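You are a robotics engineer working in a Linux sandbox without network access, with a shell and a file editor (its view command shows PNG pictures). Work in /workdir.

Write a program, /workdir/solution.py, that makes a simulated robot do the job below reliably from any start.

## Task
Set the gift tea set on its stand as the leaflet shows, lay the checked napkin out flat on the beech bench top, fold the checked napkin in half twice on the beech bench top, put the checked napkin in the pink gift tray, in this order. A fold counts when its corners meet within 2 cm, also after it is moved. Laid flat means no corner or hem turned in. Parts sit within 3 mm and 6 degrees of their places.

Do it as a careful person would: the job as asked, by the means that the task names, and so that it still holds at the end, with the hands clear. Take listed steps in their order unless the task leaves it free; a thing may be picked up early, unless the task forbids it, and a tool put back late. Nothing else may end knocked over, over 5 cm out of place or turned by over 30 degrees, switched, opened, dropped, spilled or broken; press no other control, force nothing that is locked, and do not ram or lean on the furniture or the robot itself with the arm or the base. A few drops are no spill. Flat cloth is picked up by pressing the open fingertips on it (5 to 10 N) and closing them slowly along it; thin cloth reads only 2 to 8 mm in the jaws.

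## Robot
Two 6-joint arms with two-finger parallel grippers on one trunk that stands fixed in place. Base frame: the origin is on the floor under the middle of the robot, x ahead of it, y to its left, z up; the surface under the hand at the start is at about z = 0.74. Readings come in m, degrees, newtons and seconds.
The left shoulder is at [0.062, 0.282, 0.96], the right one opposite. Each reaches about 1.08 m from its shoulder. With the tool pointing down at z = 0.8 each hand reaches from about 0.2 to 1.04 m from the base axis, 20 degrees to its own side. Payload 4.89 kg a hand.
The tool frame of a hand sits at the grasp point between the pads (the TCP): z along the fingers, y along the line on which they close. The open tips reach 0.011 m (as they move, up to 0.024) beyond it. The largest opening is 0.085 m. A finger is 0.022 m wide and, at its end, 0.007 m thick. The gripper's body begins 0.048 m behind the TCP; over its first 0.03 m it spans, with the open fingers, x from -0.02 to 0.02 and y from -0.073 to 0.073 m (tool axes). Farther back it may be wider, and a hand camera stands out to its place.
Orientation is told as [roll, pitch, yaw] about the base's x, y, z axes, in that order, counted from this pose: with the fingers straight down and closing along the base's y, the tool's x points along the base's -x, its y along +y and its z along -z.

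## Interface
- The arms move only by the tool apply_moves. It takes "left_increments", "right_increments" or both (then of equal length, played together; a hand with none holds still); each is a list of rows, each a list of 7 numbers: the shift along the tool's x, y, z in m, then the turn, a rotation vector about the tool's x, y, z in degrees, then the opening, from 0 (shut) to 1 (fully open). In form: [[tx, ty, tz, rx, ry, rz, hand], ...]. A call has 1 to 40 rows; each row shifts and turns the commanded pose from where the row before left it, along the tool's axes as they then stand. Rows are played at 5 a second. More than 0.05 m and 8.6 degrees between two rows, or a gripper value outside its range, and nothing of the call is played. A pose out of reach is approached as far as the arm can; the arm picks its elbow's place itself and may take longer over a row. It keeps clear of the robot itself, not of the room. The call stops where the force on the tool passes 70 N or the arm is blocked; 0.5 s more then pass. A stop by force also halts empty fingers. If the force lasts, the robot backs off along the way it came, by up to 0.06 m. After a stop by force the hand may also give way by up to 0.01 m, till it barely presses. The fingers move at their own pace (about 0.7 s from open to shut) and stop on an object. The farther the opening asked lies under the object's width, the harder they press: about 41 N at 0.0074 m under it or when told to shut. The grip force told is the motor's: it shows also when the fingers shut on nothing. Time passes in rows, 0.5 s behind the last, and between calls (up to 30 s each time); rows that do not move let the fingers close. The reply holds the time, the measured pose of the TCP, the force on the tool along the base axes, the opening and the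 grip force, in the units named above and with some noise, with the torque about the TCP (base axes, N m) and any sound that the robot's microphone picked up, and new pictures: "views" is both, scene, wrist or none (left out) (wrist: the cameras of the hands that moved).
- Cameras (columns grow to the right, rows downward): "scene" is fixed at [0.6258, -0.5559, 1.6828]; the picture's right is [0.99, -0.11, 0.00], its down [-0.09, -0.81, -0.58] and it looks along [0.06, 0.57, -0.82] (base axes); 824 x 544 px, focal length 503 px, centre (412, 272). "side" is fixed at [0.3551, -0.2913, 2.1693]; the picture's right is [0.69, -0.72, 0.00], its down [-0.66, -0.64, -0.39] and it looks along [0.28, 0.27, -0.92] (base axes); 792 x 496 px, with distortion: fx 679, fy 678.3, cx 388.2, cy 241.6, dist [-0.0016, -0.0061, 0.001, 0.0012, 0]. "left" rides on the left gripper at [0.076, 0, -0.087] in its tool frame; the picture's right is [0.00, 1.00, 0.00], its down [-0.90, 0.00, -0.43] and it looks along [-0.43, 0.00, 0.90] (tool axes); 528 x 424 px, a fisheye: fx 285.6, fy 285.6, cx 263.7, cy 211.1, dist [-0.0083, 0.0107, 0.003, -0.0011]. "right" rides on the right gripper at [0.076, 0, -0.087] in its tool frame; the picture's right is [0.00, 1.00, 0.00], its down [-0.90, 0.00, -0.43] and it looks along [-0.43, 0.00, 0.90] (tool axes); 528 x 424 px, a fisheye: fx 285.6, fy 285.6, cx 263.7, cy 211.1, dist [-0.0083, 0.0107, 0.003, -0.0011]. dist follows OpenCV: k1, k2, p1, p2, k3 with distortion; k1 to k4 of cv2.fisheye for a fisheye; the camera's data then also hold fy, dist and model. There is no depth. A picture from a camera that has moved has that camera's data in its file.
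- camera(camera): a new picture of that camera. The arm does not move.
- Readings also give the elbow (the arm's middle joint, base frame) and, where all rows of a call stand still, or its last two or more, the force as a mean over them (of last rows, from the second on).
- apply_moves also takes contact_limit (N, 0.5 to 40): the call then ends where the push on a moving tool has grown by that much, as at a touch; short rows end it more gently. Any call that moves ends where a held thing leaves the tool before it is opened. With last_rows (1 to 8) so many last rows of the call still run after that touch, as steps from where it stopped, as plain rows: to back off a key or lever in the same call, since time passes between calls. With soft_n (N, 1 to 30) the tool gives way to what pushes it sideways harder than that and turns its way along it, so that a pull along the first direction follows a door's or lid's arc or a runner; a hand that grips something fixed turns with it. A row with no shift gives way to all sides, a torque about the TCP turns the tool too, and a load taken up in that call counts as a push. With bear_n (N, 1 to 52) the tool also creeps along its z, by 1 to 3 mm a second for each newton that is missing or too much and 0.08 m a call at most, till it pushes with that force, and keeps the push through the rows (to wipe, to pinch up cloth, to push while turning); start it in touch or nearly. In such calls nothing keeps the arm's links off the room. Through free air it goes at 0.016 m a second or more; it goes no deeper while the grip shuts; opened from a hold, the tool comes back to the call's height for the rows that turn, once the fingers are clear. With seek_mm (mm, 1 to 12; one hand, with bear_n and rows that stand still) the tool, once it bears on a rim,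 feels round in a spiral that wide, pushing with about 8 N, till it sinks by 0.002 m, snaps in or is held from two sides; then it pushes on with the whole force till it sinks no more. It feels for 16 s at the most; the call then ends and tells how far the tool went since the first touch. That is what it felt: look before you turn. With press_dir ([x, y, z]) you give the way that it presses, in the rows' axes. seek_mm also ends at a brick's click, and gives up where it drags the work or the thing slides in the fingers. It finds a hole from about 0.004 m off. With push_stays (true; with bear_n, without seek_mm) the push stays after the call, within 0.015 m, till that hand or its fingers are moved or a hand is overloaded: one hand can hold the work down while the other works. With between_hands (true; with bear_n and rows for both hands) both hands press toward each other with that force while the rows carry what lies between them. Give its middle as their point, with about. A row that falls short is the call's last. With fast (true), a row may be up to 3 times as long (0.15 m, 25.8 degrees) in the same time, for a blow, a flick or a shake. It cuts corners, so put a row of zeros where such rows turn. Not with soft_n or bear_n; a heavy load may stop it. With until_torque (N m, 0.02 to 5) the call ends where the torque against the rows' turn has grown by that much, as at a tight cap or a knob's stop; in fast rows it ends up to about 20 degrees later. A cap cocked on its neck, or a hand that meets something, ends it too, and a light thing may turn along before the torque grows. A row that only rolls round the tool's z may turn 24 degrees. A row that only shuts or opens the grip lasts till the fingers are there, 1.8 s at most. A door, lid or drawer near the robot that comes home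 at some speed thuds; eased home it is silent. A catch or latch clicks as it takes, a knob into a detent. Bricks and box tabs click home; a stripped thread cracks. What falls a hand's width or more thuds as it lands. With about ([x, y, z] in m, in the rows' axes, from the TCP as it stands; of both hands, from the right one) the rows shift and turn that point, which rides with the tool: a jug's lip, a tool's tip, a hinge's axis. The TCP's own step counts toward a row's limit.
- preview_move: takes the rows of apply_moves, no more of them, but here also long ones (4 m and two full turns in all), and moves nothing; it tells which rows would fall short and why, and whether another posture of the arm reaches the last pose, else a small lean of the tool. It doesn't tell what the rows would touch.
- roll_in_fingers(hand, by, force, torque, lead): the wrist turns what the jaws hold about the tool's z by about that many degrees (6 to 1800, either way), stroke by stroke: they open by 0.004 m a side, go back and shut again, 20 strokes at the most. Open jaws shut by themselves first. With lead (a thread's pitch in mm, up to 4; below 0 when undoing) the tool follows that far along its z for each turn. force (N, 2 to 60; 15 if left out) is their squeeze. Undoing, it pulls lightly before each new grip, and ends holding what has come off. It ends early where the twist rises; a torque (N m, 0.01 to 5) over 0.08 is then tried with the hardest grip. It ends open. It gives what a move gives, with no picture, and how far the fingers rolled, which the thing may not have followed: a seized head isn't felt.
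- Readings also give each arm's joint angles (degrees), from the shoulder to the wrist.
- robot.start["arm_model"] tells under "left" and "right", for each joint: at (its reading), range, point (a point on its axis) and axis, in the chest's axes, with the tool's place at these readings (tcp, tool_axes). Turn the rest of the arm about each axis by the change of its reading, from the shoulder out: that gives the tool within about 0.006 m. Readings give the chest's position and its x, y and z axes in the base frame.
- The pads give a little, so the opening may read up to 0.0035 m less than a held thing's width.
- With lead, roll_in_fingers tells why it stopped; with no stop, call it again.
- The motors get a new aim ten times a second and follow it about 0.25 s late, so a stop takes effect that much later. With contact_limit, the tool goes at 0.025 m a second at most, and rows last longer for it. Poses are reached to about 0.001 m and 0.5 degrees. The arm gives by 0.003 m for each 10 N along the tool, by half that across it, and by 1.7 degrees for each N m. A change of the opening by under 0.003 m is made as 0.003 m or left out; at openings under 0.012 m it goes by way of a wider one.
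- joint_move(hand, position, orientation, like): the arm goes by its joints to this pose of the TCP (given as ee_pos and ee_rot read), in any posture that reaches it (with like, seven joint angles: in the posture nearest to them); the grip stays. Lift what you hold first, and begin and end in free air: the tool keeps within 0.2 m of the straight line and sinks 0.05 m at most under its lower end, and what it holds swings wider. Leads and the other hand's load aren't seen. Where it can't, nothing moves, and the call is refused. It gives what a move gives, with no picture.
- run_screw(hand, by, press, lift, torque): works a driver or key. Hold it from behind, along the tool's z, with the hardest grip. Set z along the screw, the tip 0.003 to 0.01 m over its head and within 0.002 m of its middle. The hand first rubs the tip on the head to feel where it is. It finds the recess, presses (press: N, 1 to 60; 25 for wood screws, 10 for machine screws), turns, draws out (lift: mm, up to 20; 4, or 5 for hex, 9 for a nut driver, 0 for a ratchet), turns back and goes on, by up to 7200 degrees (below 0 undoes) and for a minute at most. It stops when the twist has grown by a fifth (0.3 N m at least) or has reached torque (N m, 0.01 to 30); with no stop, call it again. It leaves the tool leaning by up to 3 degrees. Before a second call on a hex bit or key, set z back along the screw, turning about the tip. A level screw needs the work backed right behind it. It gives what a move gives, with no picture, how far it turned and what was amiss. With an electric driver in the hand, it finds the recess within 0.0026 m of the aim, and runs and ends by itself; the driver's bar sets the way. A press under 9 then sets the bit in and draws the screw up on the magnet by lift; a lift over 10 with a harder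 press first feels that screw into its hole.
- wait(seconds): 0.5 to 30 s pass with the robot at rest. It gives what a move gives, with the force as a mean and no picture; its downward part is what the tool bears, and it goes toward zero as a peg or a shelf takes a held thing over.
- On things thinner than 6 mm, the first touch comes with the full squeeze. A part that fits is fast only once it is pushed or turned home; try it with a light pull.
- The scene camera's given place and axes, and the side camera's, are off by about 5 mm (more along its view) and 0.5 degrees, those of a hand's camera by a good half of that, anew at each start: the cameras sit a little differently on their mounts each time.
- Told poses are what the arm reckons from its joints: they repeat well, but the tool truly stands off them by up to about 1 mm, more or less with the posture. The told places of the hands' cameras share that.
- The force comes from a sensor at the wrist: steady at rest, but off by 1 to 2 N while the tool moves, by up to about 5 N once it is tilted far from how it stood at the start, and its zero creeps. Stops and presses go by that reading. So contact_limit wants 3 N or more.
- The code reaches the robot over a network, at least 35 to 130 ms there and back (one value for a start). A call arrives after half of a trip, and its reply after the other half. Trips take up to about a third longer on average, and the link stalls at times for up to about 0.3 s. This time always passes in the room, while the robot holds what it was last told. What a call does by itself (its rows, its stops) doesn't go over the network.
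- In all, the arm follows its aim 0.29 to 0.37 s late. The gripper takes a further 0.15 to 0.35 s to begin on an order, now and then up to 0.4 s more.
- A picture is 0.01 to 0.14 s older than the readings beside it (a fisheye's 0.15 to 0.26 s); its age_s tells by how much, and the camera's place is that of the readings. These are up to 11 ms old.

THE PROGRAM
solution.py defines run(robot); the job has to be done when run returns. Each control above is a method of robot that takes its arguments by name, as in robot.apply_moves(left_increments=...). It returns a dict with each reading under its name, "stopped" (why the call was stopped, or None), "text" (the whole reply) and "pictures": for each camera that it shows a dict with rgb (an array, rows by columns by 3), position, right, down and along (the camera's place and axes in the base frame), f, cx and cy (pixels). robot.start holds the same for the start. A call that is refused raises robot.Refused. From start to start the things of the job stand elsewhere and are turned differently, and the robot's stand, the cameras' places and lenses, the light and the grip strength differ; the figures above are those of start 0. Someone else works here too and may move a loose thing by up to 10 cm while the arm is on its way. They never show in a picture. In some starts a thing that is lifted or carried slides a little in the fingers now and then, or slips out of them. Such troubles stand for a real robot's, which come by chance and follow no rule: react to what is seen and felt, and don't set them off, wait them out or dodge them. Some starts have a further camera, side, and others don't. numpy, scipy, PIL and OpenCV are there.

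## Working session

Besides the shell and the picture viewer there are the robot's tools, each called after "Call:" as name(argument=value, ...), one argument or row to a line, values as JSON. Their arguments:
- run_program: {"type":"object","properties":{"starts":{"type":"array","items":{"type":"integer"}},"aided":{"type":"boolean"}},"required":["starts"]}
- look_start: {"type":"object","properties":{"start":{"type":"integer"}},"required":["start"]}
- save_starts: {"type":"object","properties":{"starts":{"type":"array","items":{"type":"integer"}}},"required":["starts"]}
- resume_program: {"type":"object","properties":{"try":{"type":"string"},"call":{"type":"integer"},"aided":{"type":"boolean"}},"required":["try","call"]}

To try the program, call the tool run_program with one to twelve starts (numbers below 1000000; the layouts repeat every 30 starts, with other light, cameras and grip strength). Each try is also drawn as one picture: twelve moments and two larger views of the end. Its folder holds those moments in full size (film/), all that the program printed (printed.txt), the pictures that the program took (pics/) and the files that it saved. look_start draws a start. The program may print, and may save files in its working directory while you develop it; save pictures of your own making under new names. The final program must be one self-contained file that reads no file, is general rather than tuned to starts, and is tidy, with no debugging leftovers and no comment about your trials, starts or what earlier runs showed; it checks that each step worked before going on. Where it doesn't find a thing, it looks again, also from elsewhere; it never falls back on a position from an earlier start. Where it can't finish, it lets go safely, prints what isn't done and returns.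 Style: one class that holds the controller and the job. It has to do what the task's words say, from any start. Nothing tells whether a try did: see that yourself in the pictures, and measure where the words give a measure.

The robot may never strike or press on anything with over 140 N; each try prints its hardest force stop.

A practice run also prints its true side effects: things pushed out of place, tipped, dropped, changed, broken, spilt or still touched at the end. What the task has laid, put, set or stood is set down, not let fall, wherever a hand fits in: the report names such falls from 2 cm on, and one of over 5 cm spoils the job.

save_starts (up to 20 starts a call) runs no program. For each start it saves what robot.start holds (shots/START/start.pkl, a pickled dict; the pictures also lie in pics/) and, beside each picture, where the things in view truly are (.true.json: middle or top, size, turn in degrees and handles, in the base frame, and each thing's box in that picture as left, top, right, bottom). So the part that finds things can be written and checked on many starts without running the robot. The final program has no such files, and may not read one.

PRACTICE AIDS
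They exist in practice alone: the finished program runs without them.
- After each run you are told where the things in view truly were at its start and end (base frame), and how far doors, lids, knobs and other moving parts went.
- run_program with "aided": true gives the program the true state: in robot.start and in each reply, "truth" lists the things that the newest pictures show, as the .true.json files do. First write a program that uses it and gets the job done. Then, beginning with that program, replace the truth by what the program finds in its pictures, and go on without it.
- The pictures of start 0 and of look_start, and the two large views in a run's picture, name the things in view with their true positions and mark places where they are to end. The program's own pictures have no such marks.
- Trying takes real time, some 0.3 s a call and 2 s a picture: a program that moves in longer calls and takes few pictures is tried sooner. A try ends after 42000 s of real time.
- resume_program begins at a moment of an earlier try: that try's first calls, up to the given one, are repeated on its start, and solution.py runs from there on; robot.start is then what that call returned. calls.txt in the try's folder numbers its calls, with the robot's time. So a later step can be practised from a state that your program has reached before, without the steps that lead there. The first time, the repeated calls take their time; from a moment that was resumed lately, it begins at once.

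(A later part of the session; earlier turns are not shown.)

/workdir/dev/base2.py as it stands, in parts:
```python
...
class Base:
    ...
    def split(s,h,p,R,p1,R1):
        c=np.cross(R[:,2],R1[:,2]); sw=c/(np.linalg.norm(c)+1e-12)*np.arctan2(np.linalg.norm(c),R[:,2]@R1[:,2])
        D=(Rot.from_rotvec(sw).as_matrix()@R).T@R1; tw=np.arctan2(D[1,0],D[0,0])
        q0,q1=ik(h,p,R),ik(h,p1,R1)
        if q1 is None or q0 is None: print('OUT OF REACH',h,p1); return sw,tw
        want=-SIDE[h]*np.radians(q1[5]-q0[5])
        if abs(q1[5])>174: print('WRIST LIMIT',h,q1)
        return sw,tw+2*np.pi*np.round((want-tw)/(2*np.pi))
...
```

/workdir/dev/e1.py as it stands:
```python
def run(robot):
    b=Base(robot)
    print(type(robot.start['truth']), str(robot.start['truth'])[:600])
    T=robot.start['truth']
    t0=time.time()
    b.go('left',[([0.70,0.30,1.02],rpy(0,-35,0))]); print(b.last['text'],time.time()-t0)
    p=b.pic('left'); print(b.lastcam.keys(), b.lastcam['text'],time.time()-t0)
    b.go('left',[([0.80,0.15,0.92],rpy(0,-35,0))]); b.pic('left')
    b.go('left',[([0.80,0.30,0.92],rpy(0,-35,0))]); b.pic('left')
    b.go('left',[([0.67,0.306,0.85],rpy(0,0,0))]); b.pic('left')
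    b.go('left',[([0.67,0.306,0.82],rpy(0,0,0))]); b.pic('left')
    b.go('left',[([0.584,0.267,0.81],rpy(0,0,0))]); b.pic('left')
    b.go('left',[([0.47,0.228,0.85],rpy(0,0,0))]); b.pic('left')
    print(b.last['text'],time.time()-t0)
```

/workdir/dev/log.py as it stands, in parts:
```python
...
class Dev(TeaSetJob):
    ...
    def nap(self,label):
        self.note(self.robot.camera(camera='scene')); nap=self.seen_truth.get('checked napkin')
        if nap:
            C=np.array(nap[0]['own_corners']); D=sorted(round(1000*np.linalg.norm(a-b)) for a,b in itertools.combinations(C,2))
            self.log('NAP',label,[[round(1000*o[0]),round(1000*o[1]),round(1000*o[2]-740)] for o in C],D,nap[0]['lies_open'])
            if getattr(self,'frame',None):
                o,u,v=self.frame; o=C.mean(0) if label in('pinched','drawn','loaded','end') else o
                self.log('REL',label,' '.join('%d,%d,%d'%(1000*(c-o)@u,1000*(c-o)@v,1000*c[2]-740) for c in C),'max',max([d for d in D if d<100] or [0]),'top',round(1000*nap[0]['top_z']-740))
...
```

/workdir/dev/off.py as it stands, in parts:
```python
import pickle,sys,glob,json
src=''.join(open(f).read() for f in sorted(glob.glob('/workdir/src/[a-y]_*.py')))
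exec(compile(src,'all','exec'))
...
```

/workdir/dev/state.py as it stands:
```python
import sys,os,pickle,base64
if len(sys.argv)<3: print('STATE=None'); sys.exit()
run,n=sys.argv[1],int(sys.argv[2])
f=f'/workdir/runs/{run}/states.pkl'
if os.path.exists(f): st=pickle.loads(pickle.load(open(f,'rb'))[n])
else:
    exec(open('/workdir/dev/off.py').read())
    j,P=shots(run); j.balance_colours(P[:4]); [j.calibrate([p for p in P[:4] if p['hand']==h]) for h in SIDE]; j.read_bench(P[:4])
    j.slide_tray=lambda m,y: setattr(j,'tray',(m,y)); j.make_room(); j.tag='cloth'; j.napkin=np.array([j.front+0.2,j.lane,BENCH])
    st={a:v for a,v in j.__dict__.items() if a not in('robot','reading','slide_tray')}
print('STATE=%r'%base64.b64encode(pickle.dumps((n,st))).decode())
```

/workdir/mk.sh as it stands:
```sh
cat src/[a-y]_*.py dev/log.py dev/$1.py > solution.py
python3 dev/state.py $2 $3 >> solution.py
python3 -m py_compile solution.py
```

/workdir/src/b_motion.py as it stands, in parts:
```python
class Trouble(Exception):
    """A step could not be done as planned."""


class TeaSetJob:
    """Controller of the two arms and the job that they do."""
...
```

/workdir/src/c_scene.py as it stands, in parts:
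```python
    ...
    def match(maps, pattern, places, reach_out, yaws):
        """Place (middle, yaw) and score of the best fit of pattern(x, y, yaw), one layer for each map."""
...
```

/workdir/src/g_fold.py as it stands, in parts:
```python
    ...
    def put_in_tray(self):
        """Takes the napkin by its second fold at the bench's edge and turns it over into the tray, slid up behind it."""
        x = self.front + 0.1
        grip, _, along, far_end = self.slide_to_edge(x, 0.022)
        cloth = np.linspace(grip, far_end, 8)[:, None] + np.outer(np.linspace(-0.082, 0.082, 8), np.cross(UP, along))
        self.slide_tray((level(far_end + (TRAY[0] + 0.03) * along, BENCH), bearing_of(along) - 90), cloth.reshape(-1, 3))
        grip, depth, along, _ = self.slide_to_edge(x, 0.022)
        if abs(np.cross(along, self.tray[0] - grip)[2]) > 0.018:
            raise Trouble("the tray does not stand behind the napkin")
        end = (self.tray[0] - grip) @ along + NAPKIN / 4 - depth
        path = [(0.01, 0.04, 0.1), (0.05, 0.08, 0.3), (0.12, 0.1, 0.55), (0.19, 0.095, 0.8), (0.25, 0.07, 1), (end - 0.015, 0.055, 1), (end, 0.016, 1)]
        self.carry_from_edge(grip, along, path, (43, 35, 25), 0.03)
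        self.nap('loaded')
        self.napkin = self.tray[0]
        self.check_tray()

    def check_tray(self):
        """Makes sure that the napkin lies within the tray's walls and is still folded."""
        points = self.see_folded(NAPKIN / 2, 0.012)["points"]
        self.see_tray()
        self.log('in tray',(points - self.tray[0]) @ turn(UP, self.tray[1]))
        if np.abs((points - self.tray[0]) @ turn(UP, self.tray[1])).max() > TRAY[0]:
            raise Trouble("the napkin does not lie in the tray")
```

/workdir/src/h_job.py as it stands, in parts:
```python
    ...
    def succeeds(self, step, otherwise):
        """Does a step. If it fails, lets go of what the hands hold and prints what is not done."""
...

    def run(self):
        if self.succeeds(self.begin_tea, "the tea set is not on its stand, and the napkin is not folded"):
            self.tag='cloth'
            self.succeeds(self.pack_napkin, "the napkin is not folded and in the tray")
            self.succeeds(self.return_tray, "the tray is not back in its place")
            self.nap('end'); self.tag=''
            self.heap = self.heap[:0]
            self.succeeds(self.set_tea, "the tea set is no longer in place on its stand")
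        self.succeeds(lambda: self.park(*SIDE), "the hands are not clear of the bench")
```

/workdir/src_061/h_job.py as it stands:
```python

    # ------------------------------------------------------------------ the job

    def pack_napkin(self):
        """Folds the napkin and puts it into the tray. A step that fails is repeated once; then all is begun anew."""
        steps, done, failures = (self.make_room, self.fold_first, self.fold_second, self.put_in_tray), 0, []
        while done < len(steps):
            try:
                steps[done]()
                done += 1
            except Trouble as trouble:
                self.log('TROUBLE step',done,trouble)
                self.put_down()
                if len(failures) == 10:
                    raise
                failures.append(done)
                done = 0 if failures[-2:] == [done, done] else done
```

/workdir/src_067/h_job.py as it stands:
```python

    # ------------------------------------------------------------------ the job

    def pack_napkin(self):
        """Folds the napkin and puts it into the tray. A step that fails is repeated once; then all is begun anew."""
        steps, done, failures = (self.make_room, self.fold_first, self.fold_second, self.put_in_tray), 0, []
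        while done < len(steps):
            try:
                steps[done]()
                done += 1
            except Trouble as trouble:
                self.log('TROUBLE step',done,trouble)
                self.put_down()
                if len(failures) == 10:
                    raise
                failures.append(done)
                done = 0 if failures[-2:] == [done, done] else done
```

```bash
cd /workdir && cat src/e_tray.py
```

```text
    # ------------------------------------------------------------------ the tray

    @staticmethod
    def touching(point, axes, opening=0.0):
        """Pose with the middle of the fingertips over the point and the lower fingertip at its height."""
        tips = gripper_points(opening, 1)[:18] @ axes[2]
        return level(point - tip_reach(opening) * axes[:, 2], point[2] - tips.min()), axes

    def clear(self, poses, opening=0.2, tray=True):
        """Whether the grippers at these poses keep off the tea set, the board, the leaflet and the tray."""
        boxes = [(self.stand, (*STAND[:2], 0.085), 0.015), (self.board, BOARD, 0.005)] + [(self.tray, TRAY, 0.006)] * tray
        for p, axes in poses.values():
            points = p + gripper_points(opening, 0.02) @ axes.T
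            if (self.leaflet_gap(points) < 0.01).any() or any(box_gap(points, *box[:2]).min() < box[2] for box in boxes):
                return False
        return True

    def see_tray(self):
        picture = self.look(["right"], self.tray[0], 0.36, (180, 135, 225, 90, 270), (10, 25, 40))
        found = (self.find_tray([picture]) if picture else None) or self.find_tray(self.overview())
        if found is None:
            raise Trouble("the tray was not found")
        self.tray = found[0], self.tray[1] + (found[1] - self.tray[1] + 45) % 90 - 45

    def tray_way(self, goal, cloth):
        """Places that take the tray to the goal, round these points of the cloth and round the leaflet."""
        rim = TRAY[0] * np.array([heading(a) / np.abs(heading(a)).max() for a in range(0, 360, 9)])
        start, end = (np.array([*middle[:2], yaw]) for middle, yaw in (self.tray, goal))

        def places(a, b):
            return [(level(place, BENCH), place[2]) for place in np.linspace(a, b, 10)]

        def cost(a, b):
            gaps = np.array([(box_gap(cloth, place, TRAY).min(initial=1.0), self.leaflet_gap(place[0] + rim @ turn(UP, -place[1])).min())
                             for place in places(a, b)])
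            return np.linalg.norm((b - a) * [1, 1, 0.001]) * (1 + np.mean((np.maximum(0, 0.025 - gaps) / [0.0005, 0.002]) ** 2))

        shifts = itertools.product(np.arange(-0.14, 0.13, 0.02), np.arange(-0.08, 0.09, 0.02), (0, -15, 15, -30, 30))
        via = min(((start + end) / 2 + shift for shift in shifts), key=lambda via: cost(start, via) + cost(via, end))
        return places(start, via)[::3] + places(via, end)[3::3]

    def slide_tray(self, goal, cloth, walls=(180, 90, 270, 0)):
        """Takes the tray by one of these walls and slides it past the cloth to the goal; notes where it stood when first taken."""
        for _ in range(5):
            self.see_tray()
            if np.linalg.norm(self.tray[0] - goal[0]) < 0.012 and abs(goal[1] - self.tray[1]) < 6:
                return
            places = self.tray_way(goal, cloth)
            for wall, side in itertools.product(walls, (-90, 90)):
                poses = [self.touching(middle + (TRAY[0] - 0.003) * heading(yaw + wall) + 0.011 * UP, tool(heading(yaw + wall + side)))
                         for middle, yaw in places]
                stations = [{"right": pose} for pose in (self.aloft(poses[0], BENCH + 0.05), *poses)]
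                if self.carriable(stations) and all(self.clear(station, 0.4, tray=False) for station in stations) and self.rehearse(stations):
                    self.log('tray way',wall,side,places[::3])
                    break
            else:
                raise Trouble("the tray is out of reach")
            self.travel(stations[0], 0.32)
            if not self.go("right", self.to(*poses[0]), step=0.005, contact_limit=4):
                self.go("right", self.to(opening=0.1, rows=4), self.to(opening=0.02), self.to(rows=3))
                self.log('tray grip',self.width('right'),self.reading['right_gripper_force'])
                if self.reading["right_gripper_force"] > 3:
                    self.tray_home, self.tray = self.tray_home or self.tray, goal
                    with contextlib.suppress(Trouble):
                        self.go("right", *(self.to(*pose) for pose in poses[1:]), step=0.015, degrees=4)
                self.go("right", self.to(opening=0.25), self.to(rows=3))
            self.go("right", self.to(self.pose("right")[0] + 0.04 * UP), step=0.02)
        raise Trouble("the tray could not be moved to its place")

    def carriable(self, stations):
        """Whether the way is free and the tools roll the short way round on it."""
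        return self.passable([stations[0], *stations]) and all(
            abs(turns(hand, a[hand], b[hand])[1]) < 175 for a, b in zip(stations, stations[1:]) for hand in b)
```

```bash
cd /workdir && python3 - <<'E'
def sub(f,a,b):
    s=open(f).read(); assert s.count(a)==1,(f,a,s.count(a)); open(f,'w').write(s.replace(a,b))
G,H='src/g_fold.py','src/h_job.py'
sub(G,'''        self.napkin = self.tray[0]
        self.check_tray()''','''        self.check_tray()''')
sub(G,'''is still folded."""
''','''is still folded."""
        self.napkin = self.tray[0]
''')
sub(H,'''    def run(self):
''','''    def run(self):
        """Does the steps of the job in their order, then looks whether all of it still holds."""
''')
sub(H,'''            self.succeeds(self.pack_napkin,''','''            packed = self.succeeds(self.pack_napkin,''')
sub(H,'''            self.nap('end'); self.tag=''
''','''            if packed:
                self.succeeds(self.check_tray, "the napkin no longer lies folded in the tray")
            self.nap('end'); self.tag=''
''')
E
cat > dev/strip.py <<'E'
# builds final.py from src without the development statements
import ast,glob,re
src=''.join(open(f).read() for f in sorted(glob.glob('/workdir/src/[a-y]_*.py')))
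DEV={'log','nap','frame','cost','scores','share','total','tag'}
def dev(n):
    if isinstance(n,ast.Expr) and isinstance(n.value,ast.Call): t=n.value.func
    elif isinstance(n,ast.Assign): t=n.targets[0]
    else: return False
    m=re.match(r'self\.(\w+)',ast.unparse(t)); return bool(m) and m[1] in DEV
L=src.split('\n'); off=[0]
for l in L: off.append(off[-1]+len(l)+1)
spans=sorted(((off[n.lineno-1]+n.col_offset,off[n.end_lineno-1]+n.end_col_offset) for n in ast.walk(ast.parse(src)) if dev(n)),reverse=True)
for a,b in spans: src=src[:a]+'\0'+src[b:]
src=re.sub(r'; *\0','',src); src=re.sub(r'\0; *','',src); src=re.sub(r'(?m)^ *\0\n','',src); assert '\0' not in src
src=src.replace('class Trouble(Exception):\n    """A step could not be done as planned."""\n\n\n','').replace('Trouble','RuntimeError')
src=src.replace('except (RuntimeError, ValueError) as trouble:','except (RuntimeError, ValueError):')
src=src.rstrip('\n')+'\n\n\ndef run(robot):\n    TeaSetJob(robot).run()\n'
open('/workdir/final.py','w').write(src); tree=ast.parse(src)
for f in ast.walk(tree):
    if isinstance(f,ast.FunctionDef):
        st={n.id for n in ast.walk(f) if isinstance(n,ast.Name) and isinstance(n.ctx,ast.Store)}|{a.arg for a in f.args.args}
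        ld={n.id for n in ast.walk(f) if isinstance(n,ast.Name) and isinstance(n.ctx,ast.Load)}
        if st-ld-{'_'}: print('unused in',f.name,st-ld-{'_'})
        if len(re.findall(r'\b'+f.name+r'\b',src))<2: print('unused function',f.name)
for n in tree.body:
    if isinstance(n,ast.Assign):
        for t in ast.walk(n.targets[0]):
            if isinstance(t,ast.Name) and len(re.findall(r'\b'+t.id+r'\b',src))<2: print('unused constant',t.id)
cls=[n for n in tree.body if isinstance(n,ast.ClassDef)]; assert len(cls)==1
meth={f.name for f in cls[0].body if isinstance(f,ast.FunctionDef)}; init=set(re.findall(r'self\.(\w+)',ast.unparse(cls[0].body[1])))
print('unknown attributes',set(re.findall(r'self\.(\w+)',src))-meth-init); print(src.count('\n'),'lines, longest',max(map(len,src.split('\n'))),'over 140:',sum(len(l)>140 for l in src.split('\n')),'over 120:',sum(len(l)>120 for l in src.split('\n')))
E
python3 dev/strip.py; cat dev/t_flow.py | head -60
```

```text
unused in between {'axes1'}
unused function __init__
unused in carry {'attempt'}
unused in spread_by_second {'rank'}
unused in plan_fold {'cost'}
unknown attributes set()
1888 lines, longest 161 over 140: 12 over 120: 97
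exec(open('dev/t_way.py').read().split('def true_leaf')[0])
def f(n):
    j=layout(n); F,R=j.front,j.right_edge; j.make_room(); j.reading['time_s']=j.robot.r['time_s']=0; S={'c':np.array([F+0.2+j.beyond,j.lane,BENCH+0.002]),'h':np.array([0.1485,0.1485])}
    def view(*a,**k):
        c,h=S['c'],S['h']; P=[c+[u*h[0],v*h[1],0] for u,v in ((-1,-1),(1,-1),(1,1),(-1,1))]
        for p in P: p[1]=max(p[1],R)
        b=np.vstack([np.linspace(a,e,int(1000*np.linalg.norm(a-e)),endpoint=False) for a,e in zip(P,P[1:]+P[:1])]); j.napkin=level(b.mean(0),BENCH)
        return {'border':b,'area':4*h[0]*h[1],'middle':j.napkin,'cut':[]}
    j.see_napkin=view; j.outline=view; j.shoot=lambda h:1
    let_go,shove,carry=j.let_go,j.shove,j.carry_from_edge
    def lg(*a):
        let_go(*a)
        if S['h'][0]>0.1: S['h'][0]/=2; S['c'][0]-=S['h'][0]
    def sh(p,d,g,gd): shove(p,d,g,gd); S['c'][:2]+=(g-p)[:2]
    def ca(*a):
        carry(*a)
        if S['h'][1]>0.1: S['h'][1]/=2; S['c'][1]+=S['h'][1]
        else: S['c'][:2]=j.tray[0][:2]
    j.let_go,j.shove,j.carry_from_edge=lg,sh,ca
    ok=j.succeeds(j.pack_napkin,'x'); j.return_tray()
    return '%d %s %s'%(n,ok,[a[0] if a[0][0]!='T' and len(a[0])<20 else a for a in j.L])
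if __name__=='__main__':
  with Pool(2) as pool:
    R=list(pool.imap(f,range(30))); print(R[0]); print([r[:8] for r in R]); print([r[:1500] for r in R if 'TROUBLE' in r][:3])
```

```bash
cd /workdir && OMP_NUM_THREADS=1 timeout 570 python3 dev/t_flow.py 2>&1 | tail -5 | cut -c1-900; sh mk.sh m7 && tail -12 solution.py | cut -c1-200; cp -r src src_074
```

```text
0 True ['preview', 'tray way', 'tray grip', 'area', 'close', 'flat', 'preview', 'plan', 'offset', 'offset', 'pinched', 'folded', 'folded', 'folded', 'depth', 'folded', 'depth', 'preview', 'turning', 'edge grip', 'folded', 'folded', 'folded', 'depth', 'folded', 'depth', 'preview', 'tray way', 'tray grip', 'folded', 'depth', 'preview', 'turning', 'edge grip', 'folded', 'in tray', 'preview', 'tray way', 'tray grip']
['0 True [', '1 True [', '2 True [', '3 True [', '4 True [', '5 True [', '6 True [', '7 True [', '8 True [', '9 True [', '10 True ', '11 True ', '12 True ', '13 True ', '14 True ', '15 True ', '16 True ', '17 True ', '18 True ', '19 True ', '20 True ', '21 True ', '22 True ', '23 True ', '24 True ', '25 True ', '26 True ', '27 True ', '28 True ', '29 True ']
[]
        pickle.dump(self.shots,open('shots.pkl','wb')); pickle.dump(self.robot.states,open('states.pkl','wb'))
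def run(robot):
    j=Dev(robot)
    try: main(j)
    except Exception as e: print(repr(e)[:200]); j.log(traceback.format_exc())
    j.finish()
def main(j):
    if not STATE: return j.run()
    j.tag='cloth'; j.leniency=0; j.length=getattr(j,'length',None) or 0.1485
    for s in globals().get('VARIANT',{}).get('steps',['pack_napkin','return_tray']): getattr(j,s)()
    j.nap('end')
STATE=None
```

Call:
run_program(
  starts=[61,63,64,70,71,77,78,79,80,85,86,89],
  aided=true,
)

```text
start 61: the program ran to its end; ended at 1235 s after 577 calls; force stops 0; side effects: none; picture: runs/074_start61/film.png
truly, at the start (base frame, m): tea set stand middle [0.547, 0.293, 0.747], turned 83.0 degrees; gift teapot middle [0.774, 0.363, 0.777], turned 89.0 degrees; coiled teapot lid middle [0.743, 0.205, 0.759], turned -92.0 degrees; gift teacup middle [0.796, 0.253, 0.757], turned 79.0 degrees; gift teacup middle [0.678, 0.289, 0.764], turned -92.0 degrees; gift teacup middle [0.758, 0.142, 0.764], turned -68.0 degrees; gift teacup middle [0.674, 0.173, 0.764], turned -92.0 degrees; checked napkin middle [0.656, -0.067, 0.753], its own corners [[0.593, -0.111, 0.744], [0.735, -0.103, 0.742], [0.752, -0.059, 0.741], [0.538, 0.009, 0.741]], 37% lying open; beech bench top top [0.83, 0.145, 0.74], turned -90.0 degrees; tray top [0.632, -0.305, 0.744], turned -58.0 degrees; board of tea things middle [0.713, 0.258, 0.746], turned -92.0 degrees; pink gift tray middle [0.632, -0.305, 0.751], turned -58.0 degrees
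truly, at the end (base frame, m): tea set stand middle [0.547, 0.293, 0.747], turned 83.0 degrees; gift teapot middle [0.523, 0.3, 0.774], turned 83.0 degrees; coiled teapot lid middle [0.523, 0.295, 0.8], turned -24.0 degrees; gift teacup middle [0.581, 0.314, 0.761], turned 81.0 degrees; gift teacup middle [0.576, 0.266, 0.761], turned 83.0 degrees; gift teacup middle [0.587, 0.362, 0.761], turned 82.0 degrees; gift teacup middle [0.569, 0.219, 0.761], turned 83.0 degrees; checked napkin middle [0.637, -0.294, 0.748], its own corners [[0.616, -0.384, 0.746], [0.62, -0.386, 0.745], [0.615, -0.385, 0.758], [0.613, -0.385, 0.745]], 26% lying open; beech bench top top [0.83, 0.145, 0.74], turned -90.0 degrees; tray top [0.632, -0.304, 0.744], turned -58.0 degrees; pink gift tray middle [0.632, -0.304, 0.751], turned -58.0 degrees; board of tea things middle [0.713, 0.258, 0.746], turned -92.0 degrees

start 63: the program ran to its end; ended at 1461 s after 667 calls; force stops 0; side effects: none; picture: runs/074_start63/film.png
truly, at the start (base frame, m): tea set stand middle [0.435, 0.298, 0.747], turned -100.0 degrees; gift teapot middle [0.568, 0.258, 0.777], turned 143.0 degrees; coiled teapot lid middle [0.67, 0.167, 0.752], turned -143.0 degrees; gift teacup middle [0.584, 0.383, 0.764], turned -90.0 degrees; gift teacup middle [0.584, 0.325, 0.764], turned -90.0 degrees; gift teacup middle [0.679, 0.24, 0.764], turned -71.0 degrees; gift teacup middle [0.556, 0.166, 0.756], turned -141.0 degrees; checked napkin middle [0.624, 0.056, 0.756], its own corners [[0.549, 0.047, 0.741], [0.661, -0.007, 0.741], [0.733, 0.07, 0.741], [0.557, 0.153, 0.741]], 28% lying open; beech bench top top [0.73, 0.195, 0.74], turned -90.0 degrees; tray top [0.536, -0.187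, 0.744], turned -66.0 degrees; board of tea things middle [0.62, 0.295, 0.746], turned -90.0 degrees; pink gift tray middle [0.536, -0.187, 0.751], turned -66.0 degrees
truly, at the end (base frame, m): tea set stand middle [0.435, 0.298, 0.747], turned -100.0 degrees; gift teapot middle [0.458, 0.289, 0.774], turned -99.0 degrees; coiled teapot lid middle [0.459, 0.294, 0.8], turned 20.0 degrees; gift teacup middle [0.415, 0.373, 0.761], turned -99.0 degrees; gift teacup middle [0.407, 0.325, 0.761], turned -99.0 degrees; gift teacup middle [0.391, 0.231, 0.761], turned -98.0 degrees; gift teacup middle [0.399, 0.278, 0.761], turned -99.0 degrees; checked napkin middle [0.54, -0.174, 0.747], its own corners [[0.494, -0.254, 0.746], [0.495, -0.257, 0.745], [0.498, -0.255, 0.747], [0.511, -0.258, 0.745]], 27% lying open; beech bench top top [0.73, 0.195, 0.74], turned -90.0 degrees; tray top [0.536, -0.186, 0.744], turned -66.0 degrees; board of tea things middle [0.62, 0.295, 0.746], turned -90.0 degrees; pink gift tray middle [0.536, -0.186, 0.751], turned -66.0 degrees

start 64: the program ran to its end; ended at 1856 s after 897 calls; force stops 0; side effects: none; picture: runs/074_start64/film.png
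truly, at the start (base frame, m): tea set stand middle [0.485, 0.252, 0.747], turned 118.0 degrees; gift teapot middle [0.679, 0.384, 0.777], turned 57.0 degrees; coiled teapot lid middle [0.776, 0.316, 0.748], turned 115.0 degrees; gift teacup middle [0.593, 0.487, 0.752], turned -177.0 degrees; gift teacup middle [0.706, 0.474, 0.756], turned 44.0 degrees; gift teacup middle [0.62, 0.27, 0.764], turned -12.0 degrees; gift teacup middle [0.766, 0.24, 0.752], turned 98.0 degrees; checked napkin middle [0.71, 0.069, 0.756], its own corners [[0.611, 0.043, 0.744], [0.758, 0.027, 0.744], [0.8, 0.046, 0.741], [0.634, 0.165, 0.741]], 32% lying open; beech bench top top [0.78, 0.245, 0.74], turned -90.0 degrees; tray top [0.562, -0.121, 0.744], turned -101.0 degrees; board of tea things middle [0.67, 0.345, 0.746], turned -90.0 degrees; pink gift tray middle [0.562, -0.121, 0.751], turned -101.0 degrees
truly, at the end (base frame, m): tea set stand middle [0.485, 0.252, 0.747], turned 118.0 degrees; gift teapot middle [0.461, 0.245, 0.774], turned 118.0 degrees; coiled teapot lid middle [0.463, 0.241, 0.8], turned 71.0 degrees; gift teacup middle [0.501, 0.29, 0.761], turned 115.0 degrees; gift teacup middle [0.478, 0.331, 0.761], turned 117.0 degrees; gift teacup middle [0.546, 0.204, 0.761], turned 118.0 degrees; gift teacup middle [0.523, 0.247, 0.761], turned 115.0 degrees; checked napkin middle [0.572, -0.116, 0.747], its own corners [[0.495, -0.176, 0.747], [0.495, -0.161, 0.745], [0.5, -0.169, 0.754], [0.495, -0.167, 0.755]], 26% lying open; beech bench top top [0.78, 0.245, 0.74], turned -90.0 degrees; tray top [0.562, -0.122, 0.744], turned -101.0 degrees; board of tea things middle [0.67, 0.345, 0.746], turned -90.0 degrees; pink gift tray middle [0.562, -0.122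, 0.751], turned -101.0 degrees

start 70: the program ran to its end; ended at 893 s after 366 calls; force stops 0; side effects: none; picture: runs/074_start70/film.png
truly, at the start (base frame, m): tea set stand middle [0.451, 0.258, 0.747], turned -87.0 degrees; gift teapot middle [0.583, 0.314, 0.777], turned -1.0 degrees; coiled teapot lid middle [0.655, 0.184, 0.759], turned -87.0 degrees; gift teacup middle [0.667, 0.13, 0.764], turned 126.0 degrees; gift teacup middle [0.654, 0.352, 0.764], turned 75.0 degrees; gift teacup middle [0.539, 0.202, 0.757], turned -61.0 degrees; gift teacup middle [0.722, 0.238, 0.752], turned 105.0 degrees; checked napkin middle [0.605, -0.021, 0.757], its own corners [[0.552, -0.023, 0.742], [0.643, -0.092, 0.742], [0.718, -0.012, 0.741], [0.515, 0.076, 0.741]], 33% lying open; beech bench top top [0.73, 0.145, 0.74], turned -90.0 degrees; tray top [0.493, -0.258, 0.744], turned -90.0 degrees; pink gift tray middle [0.493, -0.258, 0.751], turned -90.0 degrees; board of tea things middle [0.62, 0.234, 0.746], turned -87.0 degrees; tea set leaflet middle [0.958, 0.188, 0.873], turned -75.0 degrees
truly, at the end (base frame, m): tea set stand middle [0.451, 0.258, 0.747], turned -87.0 degrees; gift teapot middle [0.476, 0.254, 0.774], turned -87.0 degrees; coiled teapot lid middle [0.476, 0.259, 0.8], turned -174.0 degrees; gift teacup middle [0.667, 0.13, 0.764], turned 126.0 degrees; gift teacup middle [0.654, 0.352, 0.764], turned 75.0 degrees; gift teacup middle [0.539, 0.202, 0.757], turned -61.0 degrees; gift teacup middle [0.722, 0.238, 0.752], turned 105.0 degrees; checked napkin middle [0.605, -0.021, 0.757], its own corners [[0.552, -0.023, 0.742], [0.643, -0.092, 0.742], [0.718, -0.012, 0.741], [0.515, 0.076, 0.741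]], 33% lying open; beech bench top top [0.73, 0.145, 0.74], turned -90.0 degrees; tray top [0.493, -0.258, 0.744], turned -90.0 degrees; pink gift tray middle [0.493, -0.258, 0.751], turned -90.0 degrees; board of tea things middle [0.62, 0.234, 0.746], turned -87.0 degrees
Not done: the tea set is not on its stand, and the napkin is not folded (the cup could not be set in its place).

start 71: the program ran to its end; ended at 2367 s after 1080 calls; force stops 0; side effects: none; picture: runs/074_start71/film.png
truly, at the start (base frame, m): tea set stand middle [0.547, 0.324, 0.747], turned 89.0 degrees; gift teapot middle [0.771, 0.421, 0.777], turned 100.0 degrees; coiled teapot lid middle [0.752, 0.293, 0.759], turned -90.0 degrees; gift teacup middle [0.721, 0.472, 0.756], turned 45.0 degrees; gift teacup middle [0.748, 0.247, 0.764], turned 176.0 degrees; gift teacup middle [0.651, 0.456, 0.764], turned 143.0 degrees; gift teacup middle [0.684, 0.259, 0.764], turned -90.0 degrees; checked napkin middle [0.725, 0.069, 0.757], its own corners [[0.648, 0.063, 0.742], [0.753, 0.003, 0.742], [0.857, 0.048, 0.741], [0.661, 0.177, 0.741]], 31% lying open; beech bench top top [0.83, 0.245, 0.74], turned -90.0 degrees; tray top [0.624, -0.191, 0.744], turned -121.0 degrees; pink gift tray middle [0.624, -0.191, 0.751], turned -121.0 degrees; board of tea things middle [0.72, 0.345, 0.746], turned -90.0 degrees
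truly, at the end (base frame, m): tea set stand middle [0.547, 0.324, 0.747], turned 89.0 degrees; gift teapot middle [0.523, 0.33, 0.774], turned 89.0 degrees; coiled teapot lid middle [0.523, 0.326, 0.8], turned 6.0 degrees; gift teacup middle [0.579, 0.35, 0.761], turned 89.0 degrees; gift teacup middle [0.58, 0.397, 0.761], turned 89.0 degrees; gift teacup middle [0.578, 0.301, 0.761], turned 88.0 degrees; gift teacup middle [0.577, 0.253, 0.761], turned 88.0 degrees; checked napkin middle [0.631, -0.197, 0.748], its own corners [[0.543, -0.219, 0.75], [0.541, -0.214, 0.745], [0.537, -0.22, 0.748], [0.54, -0.215, 0.748]], 26% lying open; beech bench top top [0.83, 0.245, 0.74], turned -90.0 degrees; tray top [0.624, -0.194, 0.744], turned -121.0 degrees; board of tea things middle [0.72, 0.345, 0.746], turned -90.0 degrees; pink gift tray middle [0.624, -0.194, 0.751], turned -121.0 degrees

start 77: the program ran to its end; ended at 4717 s after 2158 calls; force stops 0; side effects: none; picture: runs/074_start77/film.png
truly, at the start (base frame, m): tea set stand middle [0.534, 0.408, 0.747], turned 62.0 degrees; gift teapot middle [0.779, 0.473, 0.777], turned -133.0 degrees; coiled teapot lid middle [0.752, 0.343, 0.759], turned -90.0 degrees; gift teacup middle [0.78, 0.287, 0.764], turned 13.0 degrees; gift teacup middle [0.724, 0.392, 0.764], turned -140.0 degrees; gift teacup middle [0.667, 0.483, 0.764], turned 175.0 degrees; gift teacup middle [0.685, 0.25, 0.752], turned 8.0 degrees; checked napkin middle [0.722, 0.061, 0.757], its own corners [[0.654, 0.036, 0.741], [0.774, 0.036, 0.741], [0.825, 0.091, 0.745], [0.631, 0.138, 0.741]], 28% lying open; beech bench top top [0.83, 0.295, 0.74], turned -90.0 degrees; tray top [0.594, -0.17, 0.744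], turned -84.0 degrees; board of tea things middle [0.72, 0.395, 0.746], turned -90.0 degrees; pink gift tray middle [0.594, -0.17, 0.751], turned -84.0 degrees; tea set leaflet middle [1.006, 0.257, 0.873], turned -76.0 degrees
truly, at the end (base frame, m): tea set stand middle [0.534, 0.408, 0.747], turned 62.0 degrees; gift teapot middle [0.514, 0.424, 0.774], turned 62.0 degrees; coiled teapot lid middle [0.512, 0.42, 0.8], turned -36.0 degrees; gift teacup middle [0.596, 0.458, 0.761], turned 62.0 degrees; gift teacup middle [0.573, 0.415, 0.761], turned 62.0 degrees; gift teacup middle [0.551, 0.373, 0.761], turned 62.0 degrees; gift teacup middle [0.528, 0.33, 0.761], turned 61.0 degrees; checked napkin middle [0.599, -0.162, 0.749], its own corners [[0.543, -0.23, 0.745], [0.533, -0.23, 0.745], [0.532, -0.232, 0.752], [0.552, -0.231, 0.75]], 26% lying open; beech bench top top [0.83, 0.295, 0.74], turned -90.0 degrees; tray top [0.593, -0.17, 0.744], turned -85.0 degrees; board of tea things middle [0.72, 0.395, 0.746], turned -90.0 degrees; pink gift tray middle [0.593, -0.17, 0.751], turned -85.0 degrees

start 78: the program ran to its end; ended at 1151 s after 548 calls; force stops 0; side effects: none; picture: runs/074_start78/film.png
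truly, at the start (base frame, m): tea set stand middle [0.493, 0.326, 0.747], turned -82.0 degrees; gift teapot middle [0.702, 0.278, 0.777], turned -90.0 degrees; coiled teapot lid middle [0.702, 0.193, 0.759], turned -90.0 degrees; gift teacup middle [0.621, 0.348, 0.764], turned -49.0 degrees; gift teacup middle [0.634, 0.275, 0.764], turned -90.0 degrees; gift teacup middle [0.767, 0.34, 0.753], turned 87.0 degrees; gift teacup middle [0.606, 0.174, 0.764], turned -117.0 degrees; checked napkin middle [0.615, -0.024, 0.757], its own corners [[0.556, -0.03, 0.742], [0.649, -0.085, 0.741], [0.736, -0.026, 0.741], [0.523, 0.063, 0.741]], 34% lying open; beech bench top top [0.78, 0.145, 0.74], turned -90.0 degrees; tray top [0.563, -0.322, 0.744], turned -87.0 degrees; board of tea things middle [0.67, 0.245, 0.746], turned -90.0 degrees; pink gift tray middle [0.563, -0.322, 0.751], turned -87.0 degrees
truly, at the end (base frame, m): tea set stand middle [0.493, 0.326, 0.747], turned -82.0 degrees; gift teapot middle [0.517, 0.325, 0.774], turned -81.0 degrees; coiled teapot lid middle [0.517, 0.329, 0.8], turned 178.0 degrees; gift teacup middle [0.451, 0.391, 0.761], turned -81.0 degrees; gift teacup middle [0.457, 0.345, 0.761], turned -81.0 degrees; gift teacup middle [0.472, 0.249, 0.761], turned -80.0 degrees; gift teacup middle [0.465, 0.297, 0.761], turned -81.0 degrees; checked napkin middle [0.574, -0.318, 0.747], its own corners [[0.508, -0.382, 0.745], [0.504, -0.386, 0.745], [0.504, -0.384, 0.747], [0.523, -0.388, 0.755]], 25% lying open; beech bench top top [0.78, 0.145, 0.74], turned -90.0 degrees; tray top [0.566, -0.323, 0.744], turned -87.0 degrees; pink gift tray middle [0.566, -0.323, 0.751], turned -87.0 degrees; board of tea things middle [0.67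, 0.245, 0.746], turned -90.0 degrees

start 79: the program ran to its end; ended at 565 s after 261 calls; force stops 0; side effects: none; picture: runs/074_start79/film.png
truly, at the start (base frame, m): tea set stand middle [0.37, 0.16, 0.747], turned -87.0 degrees; gift teapot middle [0.672, 0.07, 0.756], turned 71.0 degrees; coiled teapot lid middle [0.602, 0.143, 0.759], turned -90.0 degrees; gift teacup middle [0.601, 0.212, 0.764], turned -160.0 degrees; gift teacup middle [0.533, 0.206, 0.764], turned -1.0 degrees; gift teacup middle [0.651, 0.316, 0.758], turned -141.0 degrees; gift teacup middle [0.534, 0.142, 0.764], turned -44.0 degrees; checked napkin middle [0.527, -0.059, 0.76], its own corners [[0.471, -0.066, 0.741], [0.57, -0.075, 0.741], [0.639, -0.04, 0.741], [0.446, 0.038, 0.741]], 28% lying open; beech bench top top [0.68, 0.095, 0.74], turned -90.0 degrees; tray top [0.482, -0.384, 0.744], turned -82.0 degrees; board of tea things middle [0.57, 0.195, 0.746], turned -90.0 degrees; pink gift tray middle [0.482, -0.384, 0.751], turned -82.0 degrees; tea set leaflet middle [0.872, 0.0, 0.873], turned -104.0 degrees
truly, at the end (base frame, m): tea set stand middle [0.37, 0.16, 0.747], turned -87.0 degrees; gift teapot middle [0.363, 0.346, 0.757], turned -101.0 degrees; coiled teapot lid middle [0.602, 0.143, 0.759], turned -90.0 degrees; gift teacup middle [0.601, 0.212, 0.764], turned -160.0 degrees; gift teacup middle [0.533, 0.206, 0.764], turned -1.0 degrees; gift teacup middle [0.651, 0.316, 0.758], turned -141.0 degrees; gift teacup middle [0.534, 0.142, 0.764], turned -44.0 degrees; checked napkin middle [0.527, -0.059, 0.76], its own corners [[0.471, -0.066, 0.741], [0.57, -0.075, 0.741], [0.639, -0.04, 0.741], [0.446, 0.038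, 0.741]], 28% lying open; beech bench top top [0.68, 0.095, 0.74], turned -90.0 degrees; tray top [0.482, -0.384, 0.744], turned -82.0 degrees; pink gift tray middle [0.482, -0.384, 0.751], turned -82.0 degrees; board of tea things middle [0.57, 0.195, 0.746], turned -90.0 degrees
Not done: the tea set is not on its stand, and the napkin is not folded (the pot could not be set in its place).

start 80: the program ran to its end; ended at 105 s after 38 calls; force stops 0; side effects: none; picture: runs/074_start80/film.png
truly, at the start (base frame, m): tea set stand middle [0.458, 0.328, 0.747], turned -87.0 degrees; gift teapot middle [0.738, 0.288, 0.76], turned 87.0 degrees; coiled teapot lid middle [0.663, 0.191, 0.759], turned -86.0 degrees; gift teacup middle [0.614, 0.327, 0.764], turned 114.0 degrees; gift teacup middle [0.562, 0.287, 0.764], turned -66.0 degrees; gift teacup middle [0.614, 0.201, 0.764], turned 175.0 degrees; gift teacup middle [0.572, 0.124, 0.764], turned 140.0 degrees; checked napkin middle [0.558, -0.032, 0.757], its own corners [[0.489, -0.031, 0.741], [0.582, -0.063, 0.746], [0.638, -0.058, 0.741], [0.493, 0.08, 0.741]], 29% lying open; beech bench top top [0.73, 0.145, 0.74], turned -90.0 degrees; tray top [0.558, -0.318, 0.744], turned -87.0 degrees; pink gift tray middle [0.558, -0.318, 0.751], turned -87.0 degrees; board of tea things middle [0.627, 0.24, 0.746], turned -86.0 degrees; tea set leaflet middle [0.908, 0.074, 0.873], turned -105.0 degrees
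truly, at the end (base frame, m): tea set stand middle [0.458, 0.328, 0.747], turned -87.0 degrees; gift teapot middle [0.432, 0.54, 0.764], turned 93.0 degrees; coiled teapot lid middle [0.663, 0.191, 0.759], turned -86.0 degrees; gift teacup middle [0.614, 0.327, 0.764], turned 114.0 degrees; gift teacup middle [0.562, 0.287, 0.764], turned -66.0 degrees; gift teacup middle [0.614, 0.201, 0.764], turned 175.0 degrees; gift teacup middle [0.572, 0.124, 0.764], turned 140.0 degrees; checked napkin middle [0.558, -0.032, 0.757], its own corners [[0.489, -0.031, 0.741], [0.582, -0.063, 0.746], [0.638, -0.058, 0.741], [0.493, 0.08, 0.741]], 29% lying open; beech bench top top [0.73, 0.145, 0.74], turned -90.0 degrees; tray top [0.558, -0.318, 0.744], turned -87.0 degrees; pink gift tray middle [0.558, -0.318, 0.751], turned -87.0 degrees; board of tea things middle [0.627, 0.24, 0.746], turned -86.0 degrees
Not done: the tea set is not on its stand, and the napkin is not folded (a move was stopped: stopped in row 3 (left hand): the arm was blocked (hand on something outside); the commanded pose is now the measured one).

start 85: the program ran to its end; ended at 954 s after 450 calls; force stops 0; side effects: none; picture: runs/074_start85/film.png
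truly, at the start (base frame, m): tea set stand middle [0.497, 0.329, 0.747], turned -74.0 degrees; gift teapot middle [0.717, 0.409, 0.777], turned -6.0 degrees; coiled teapot lid middle [0.702, 0.343, 0.759], turned -90.0 degrees; gift teacup middle [0.733, 0.521, 0.758], turned -39.0 degrees; gift teacup middle [0.634, 0.425, 0.764], turned -90.0 degrees; gift teacup middle [0.634, 0.367, 0.764], turned -90.0 degrees; gift teacup middle [0.587, 0.485, 0.757], turned -62.0 degrees; checked napkin middle [0.652, 0.143, 0.757], its own corners [[0.586, 0.147, 0.741], [0.7, 0.094, 0.744], [0.76, 0.119, 0.741], [0.587, 0.24, 0.741]], 29% lying open; beech bench top top [0.78, 0.295, 0.74], turned -90.0 degrees; tray top [0.589, -0.106, 0.744], turned -98.0 degrees; board of tea things middle [0.67, 0.395, 0.746], turned -90.0 degrees; pink gift tray middle [0.589, -0.106, 0.751], turned -98.0 degrees
truly, at the end (base frame, m): tea set stand middle [0.497, 0.329, 0.747], turned -74.0 degrees; gift teapot middle [0.522, 0.332, 0.774], turned -72.0 degrees; coiled teapot lid middle [0.52, 0.337, 0.8], turned -177.0 degrees; gift teacup middle [0.487, 0.25, 0.761], turned -72.0 degrees; gift teacup middle [0.474, 0.296, 0.761], turned -75.0 degrees; gift teacup middle [0.46, 0.342, 0.761], turned -73.0 degrees; gift teacup middle [0.447, 0.388, 0.761], turned -73.0 degrees; checked napkin middle [0.603, -0.098, 0.748], its own corners [[0.527, -0.155, 0.745], [0.542, -0.159, 0.744], [0.527, -0.151, 0.751], [0.522, -0.157, 0.75]], 26% lying open; beech bench top top [0.78, 0.295, 0.74], turned -90.0 degrees; tray top [0.589, -0.108, 0.744], turned -98.0 degrees; board of tea things middle [0.67, 0.395, 0.746], turned -90.0 degrees

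start 86: the program ran to its end; ended at 1133 s after 525 calls; force stops 0; side effects: none; picture: runs/074_start86/film.png
truly, at the start (base frame, m): tea set stand middle [0.489, 0.256, 0.747], turned 97.0 degrees; gift teapot middle [0.714, 0.272, 0.777], turned 44.0 degrees; coiled teapot lid middle [0.702, 0.193, 0.759], turned -90.0 degrees; gift teacup middle [0.752, 0.365, 0.757], turned 117.0 degrees; gift teacup middle [0.636, 0.336, 0.764], turned -95.0 degrees; gift teacup middle [0.704, 0.134, 0.764], turned -37.0 degrees; gift teacup middle [0.6, 0.248, 0.764], turned -136.0 degrees; checked napkin middle [0.684, -0.067, 0.757], its own corners [[0.627, -0.073, 0.741], [0.728, -0.093, 0.741], [0.792, -0.044, 0.741], [0.597, 0.027, 0.741]], 29% lying open; beech bench top top [0.78, 0.145, 0.74], turned -90.0 degrees; tray top [0.557, -0.306, 0.744], turned -69.0 degrees; pink gift tray middle [0.557, -0.306, 0.751], turned -69.0 degrees; board of tea things middle [0.67, 0.245, 0.746], turned -90.0 degrees
truly, at the end (base frame, m): tea set stand middle [0.489, 0.256, 0.747], turned 97.0 degrees; gift teapot middle [0.464, 0.257, 0.774], turned 97.0 degrees; coiled teapot lid middle [0.465, 0.253, 0.8], turned 17.0 degrees; gift teacup middle [0.512, 0.332, 0.761], turned 97.0 degrees; gift teacup middle [0.524, 0.237, 0.761], turned 96.0 degrees; gift teacup middle [0.518, 0.284, 0.761], turned 96.0 degrees; gift teacup middle [0.53, 0.189, 0.761], turned 96.0 degrees; checked napkin middle [0.565, -0.306, 0.747], its own corners [[0.52, -0.385, 0.745], [0.518, -0.391, 0.751], [0.522, -0.388, 0.751], [0.528, -0.386, 0.751]], 26% lying open; beech bench top top [0.78, 0.145, 0.74], turned -90.0 degrees; tray top [0.558, -0.308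, 0.744], turned -69.0 degrees; pink gift tray middle [0.558, -0.308, 0.751], turned -69.0 degrees; board of tea things middle [0.67, 0.246, 0.746], turned -90.0 degrees

start 89: the program ran to its end; ended at 995 s after 465 calls; force stops 0; side effects: none; picture: runs/074_start89/film.png
truly, at the start (base frame, m): tea set stand middle [0.438, 0.268, 0.747], turned 81.0 degrees; gift teapot middle [0.652, 0.328, 0.777], turned -90.0 degrees; coiled teapot lid middle [0.652, 0.243, 0.759], turned -90.0 degrees; gift teacup middle [0.677, 0.399, 0.764], turned 114.0 degrees; gift teacup middle [0.702, 0.223, 0.757], turned 107.0 degrees; gift teacup middle [0.704, 0.347, 0.756], turned -10.0 degrees; gift teacup middle [0.577, 0.257, 0.764], turned 175.0 degrees; checked napkin middle [0.649, 0.015, 0.759], its own corners [[0.573, 0.002, 0.742], [0.685, -0.045, 0.762], [0.756, 0.028, 0.741], [0.583, 0.111, 0.741]], 27% lying open; beech bench top top [0.73, 0.195, 0.74], turned -90.0 degrees; tray top [0.495, -0.209, 0.744], turned -88.0 degrees; board of tea things middle [0.62, 0.295, 0.746], turned -90.0 degrees; pink gift tray middle [0.495, -0.209, 0.751], turned -88.0 degrees; tea set leaflet middle [0.95, 0.128, 0.873], turned -104.0 degrees
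truly, at the end (base frame, m): tea set stand middle [0.438, 0.268, 0.747], turned 81.0 degrees; gift teapot middle [0.415, 0.277, 0.774], turned 81.0 degrees; coiled teapot lid middle [0.415, 0.272, 0.8], turned -24.0 degrees; gift teacup middle [0.481, 0.335, 0.761], turned 80.0 degrees; gift teacup middle [0.466, 0.24, 0.761], turned 83.0 degrees; gift teacup middle [0.474, 0.288, 0.761], turned 79.0 degrees; gift teacup middle [0.458, 0.193, 0.761], turned 80.0 degrees; checked napkin middle [0.504, -0.203, 0.747], its own corners [[0.442, -0.272, 0.751], [0.441, -0.273, 0.75], [0.441, -0.274, 0.749], [0.444, -0.271, 0.745]], 26% lying open; beech bench top top [0.73, 0.195, 0.74], turned -90.0 degrees; tray top [0.497, -0.21, 0.744], turned -88.0 degrees; board of tea things middle [0.62, 0.295, 0.746], turned -90.0 degrees; pink gift tray middle [0.497, -0.21, 0.751], turned -88.0 degrees
```

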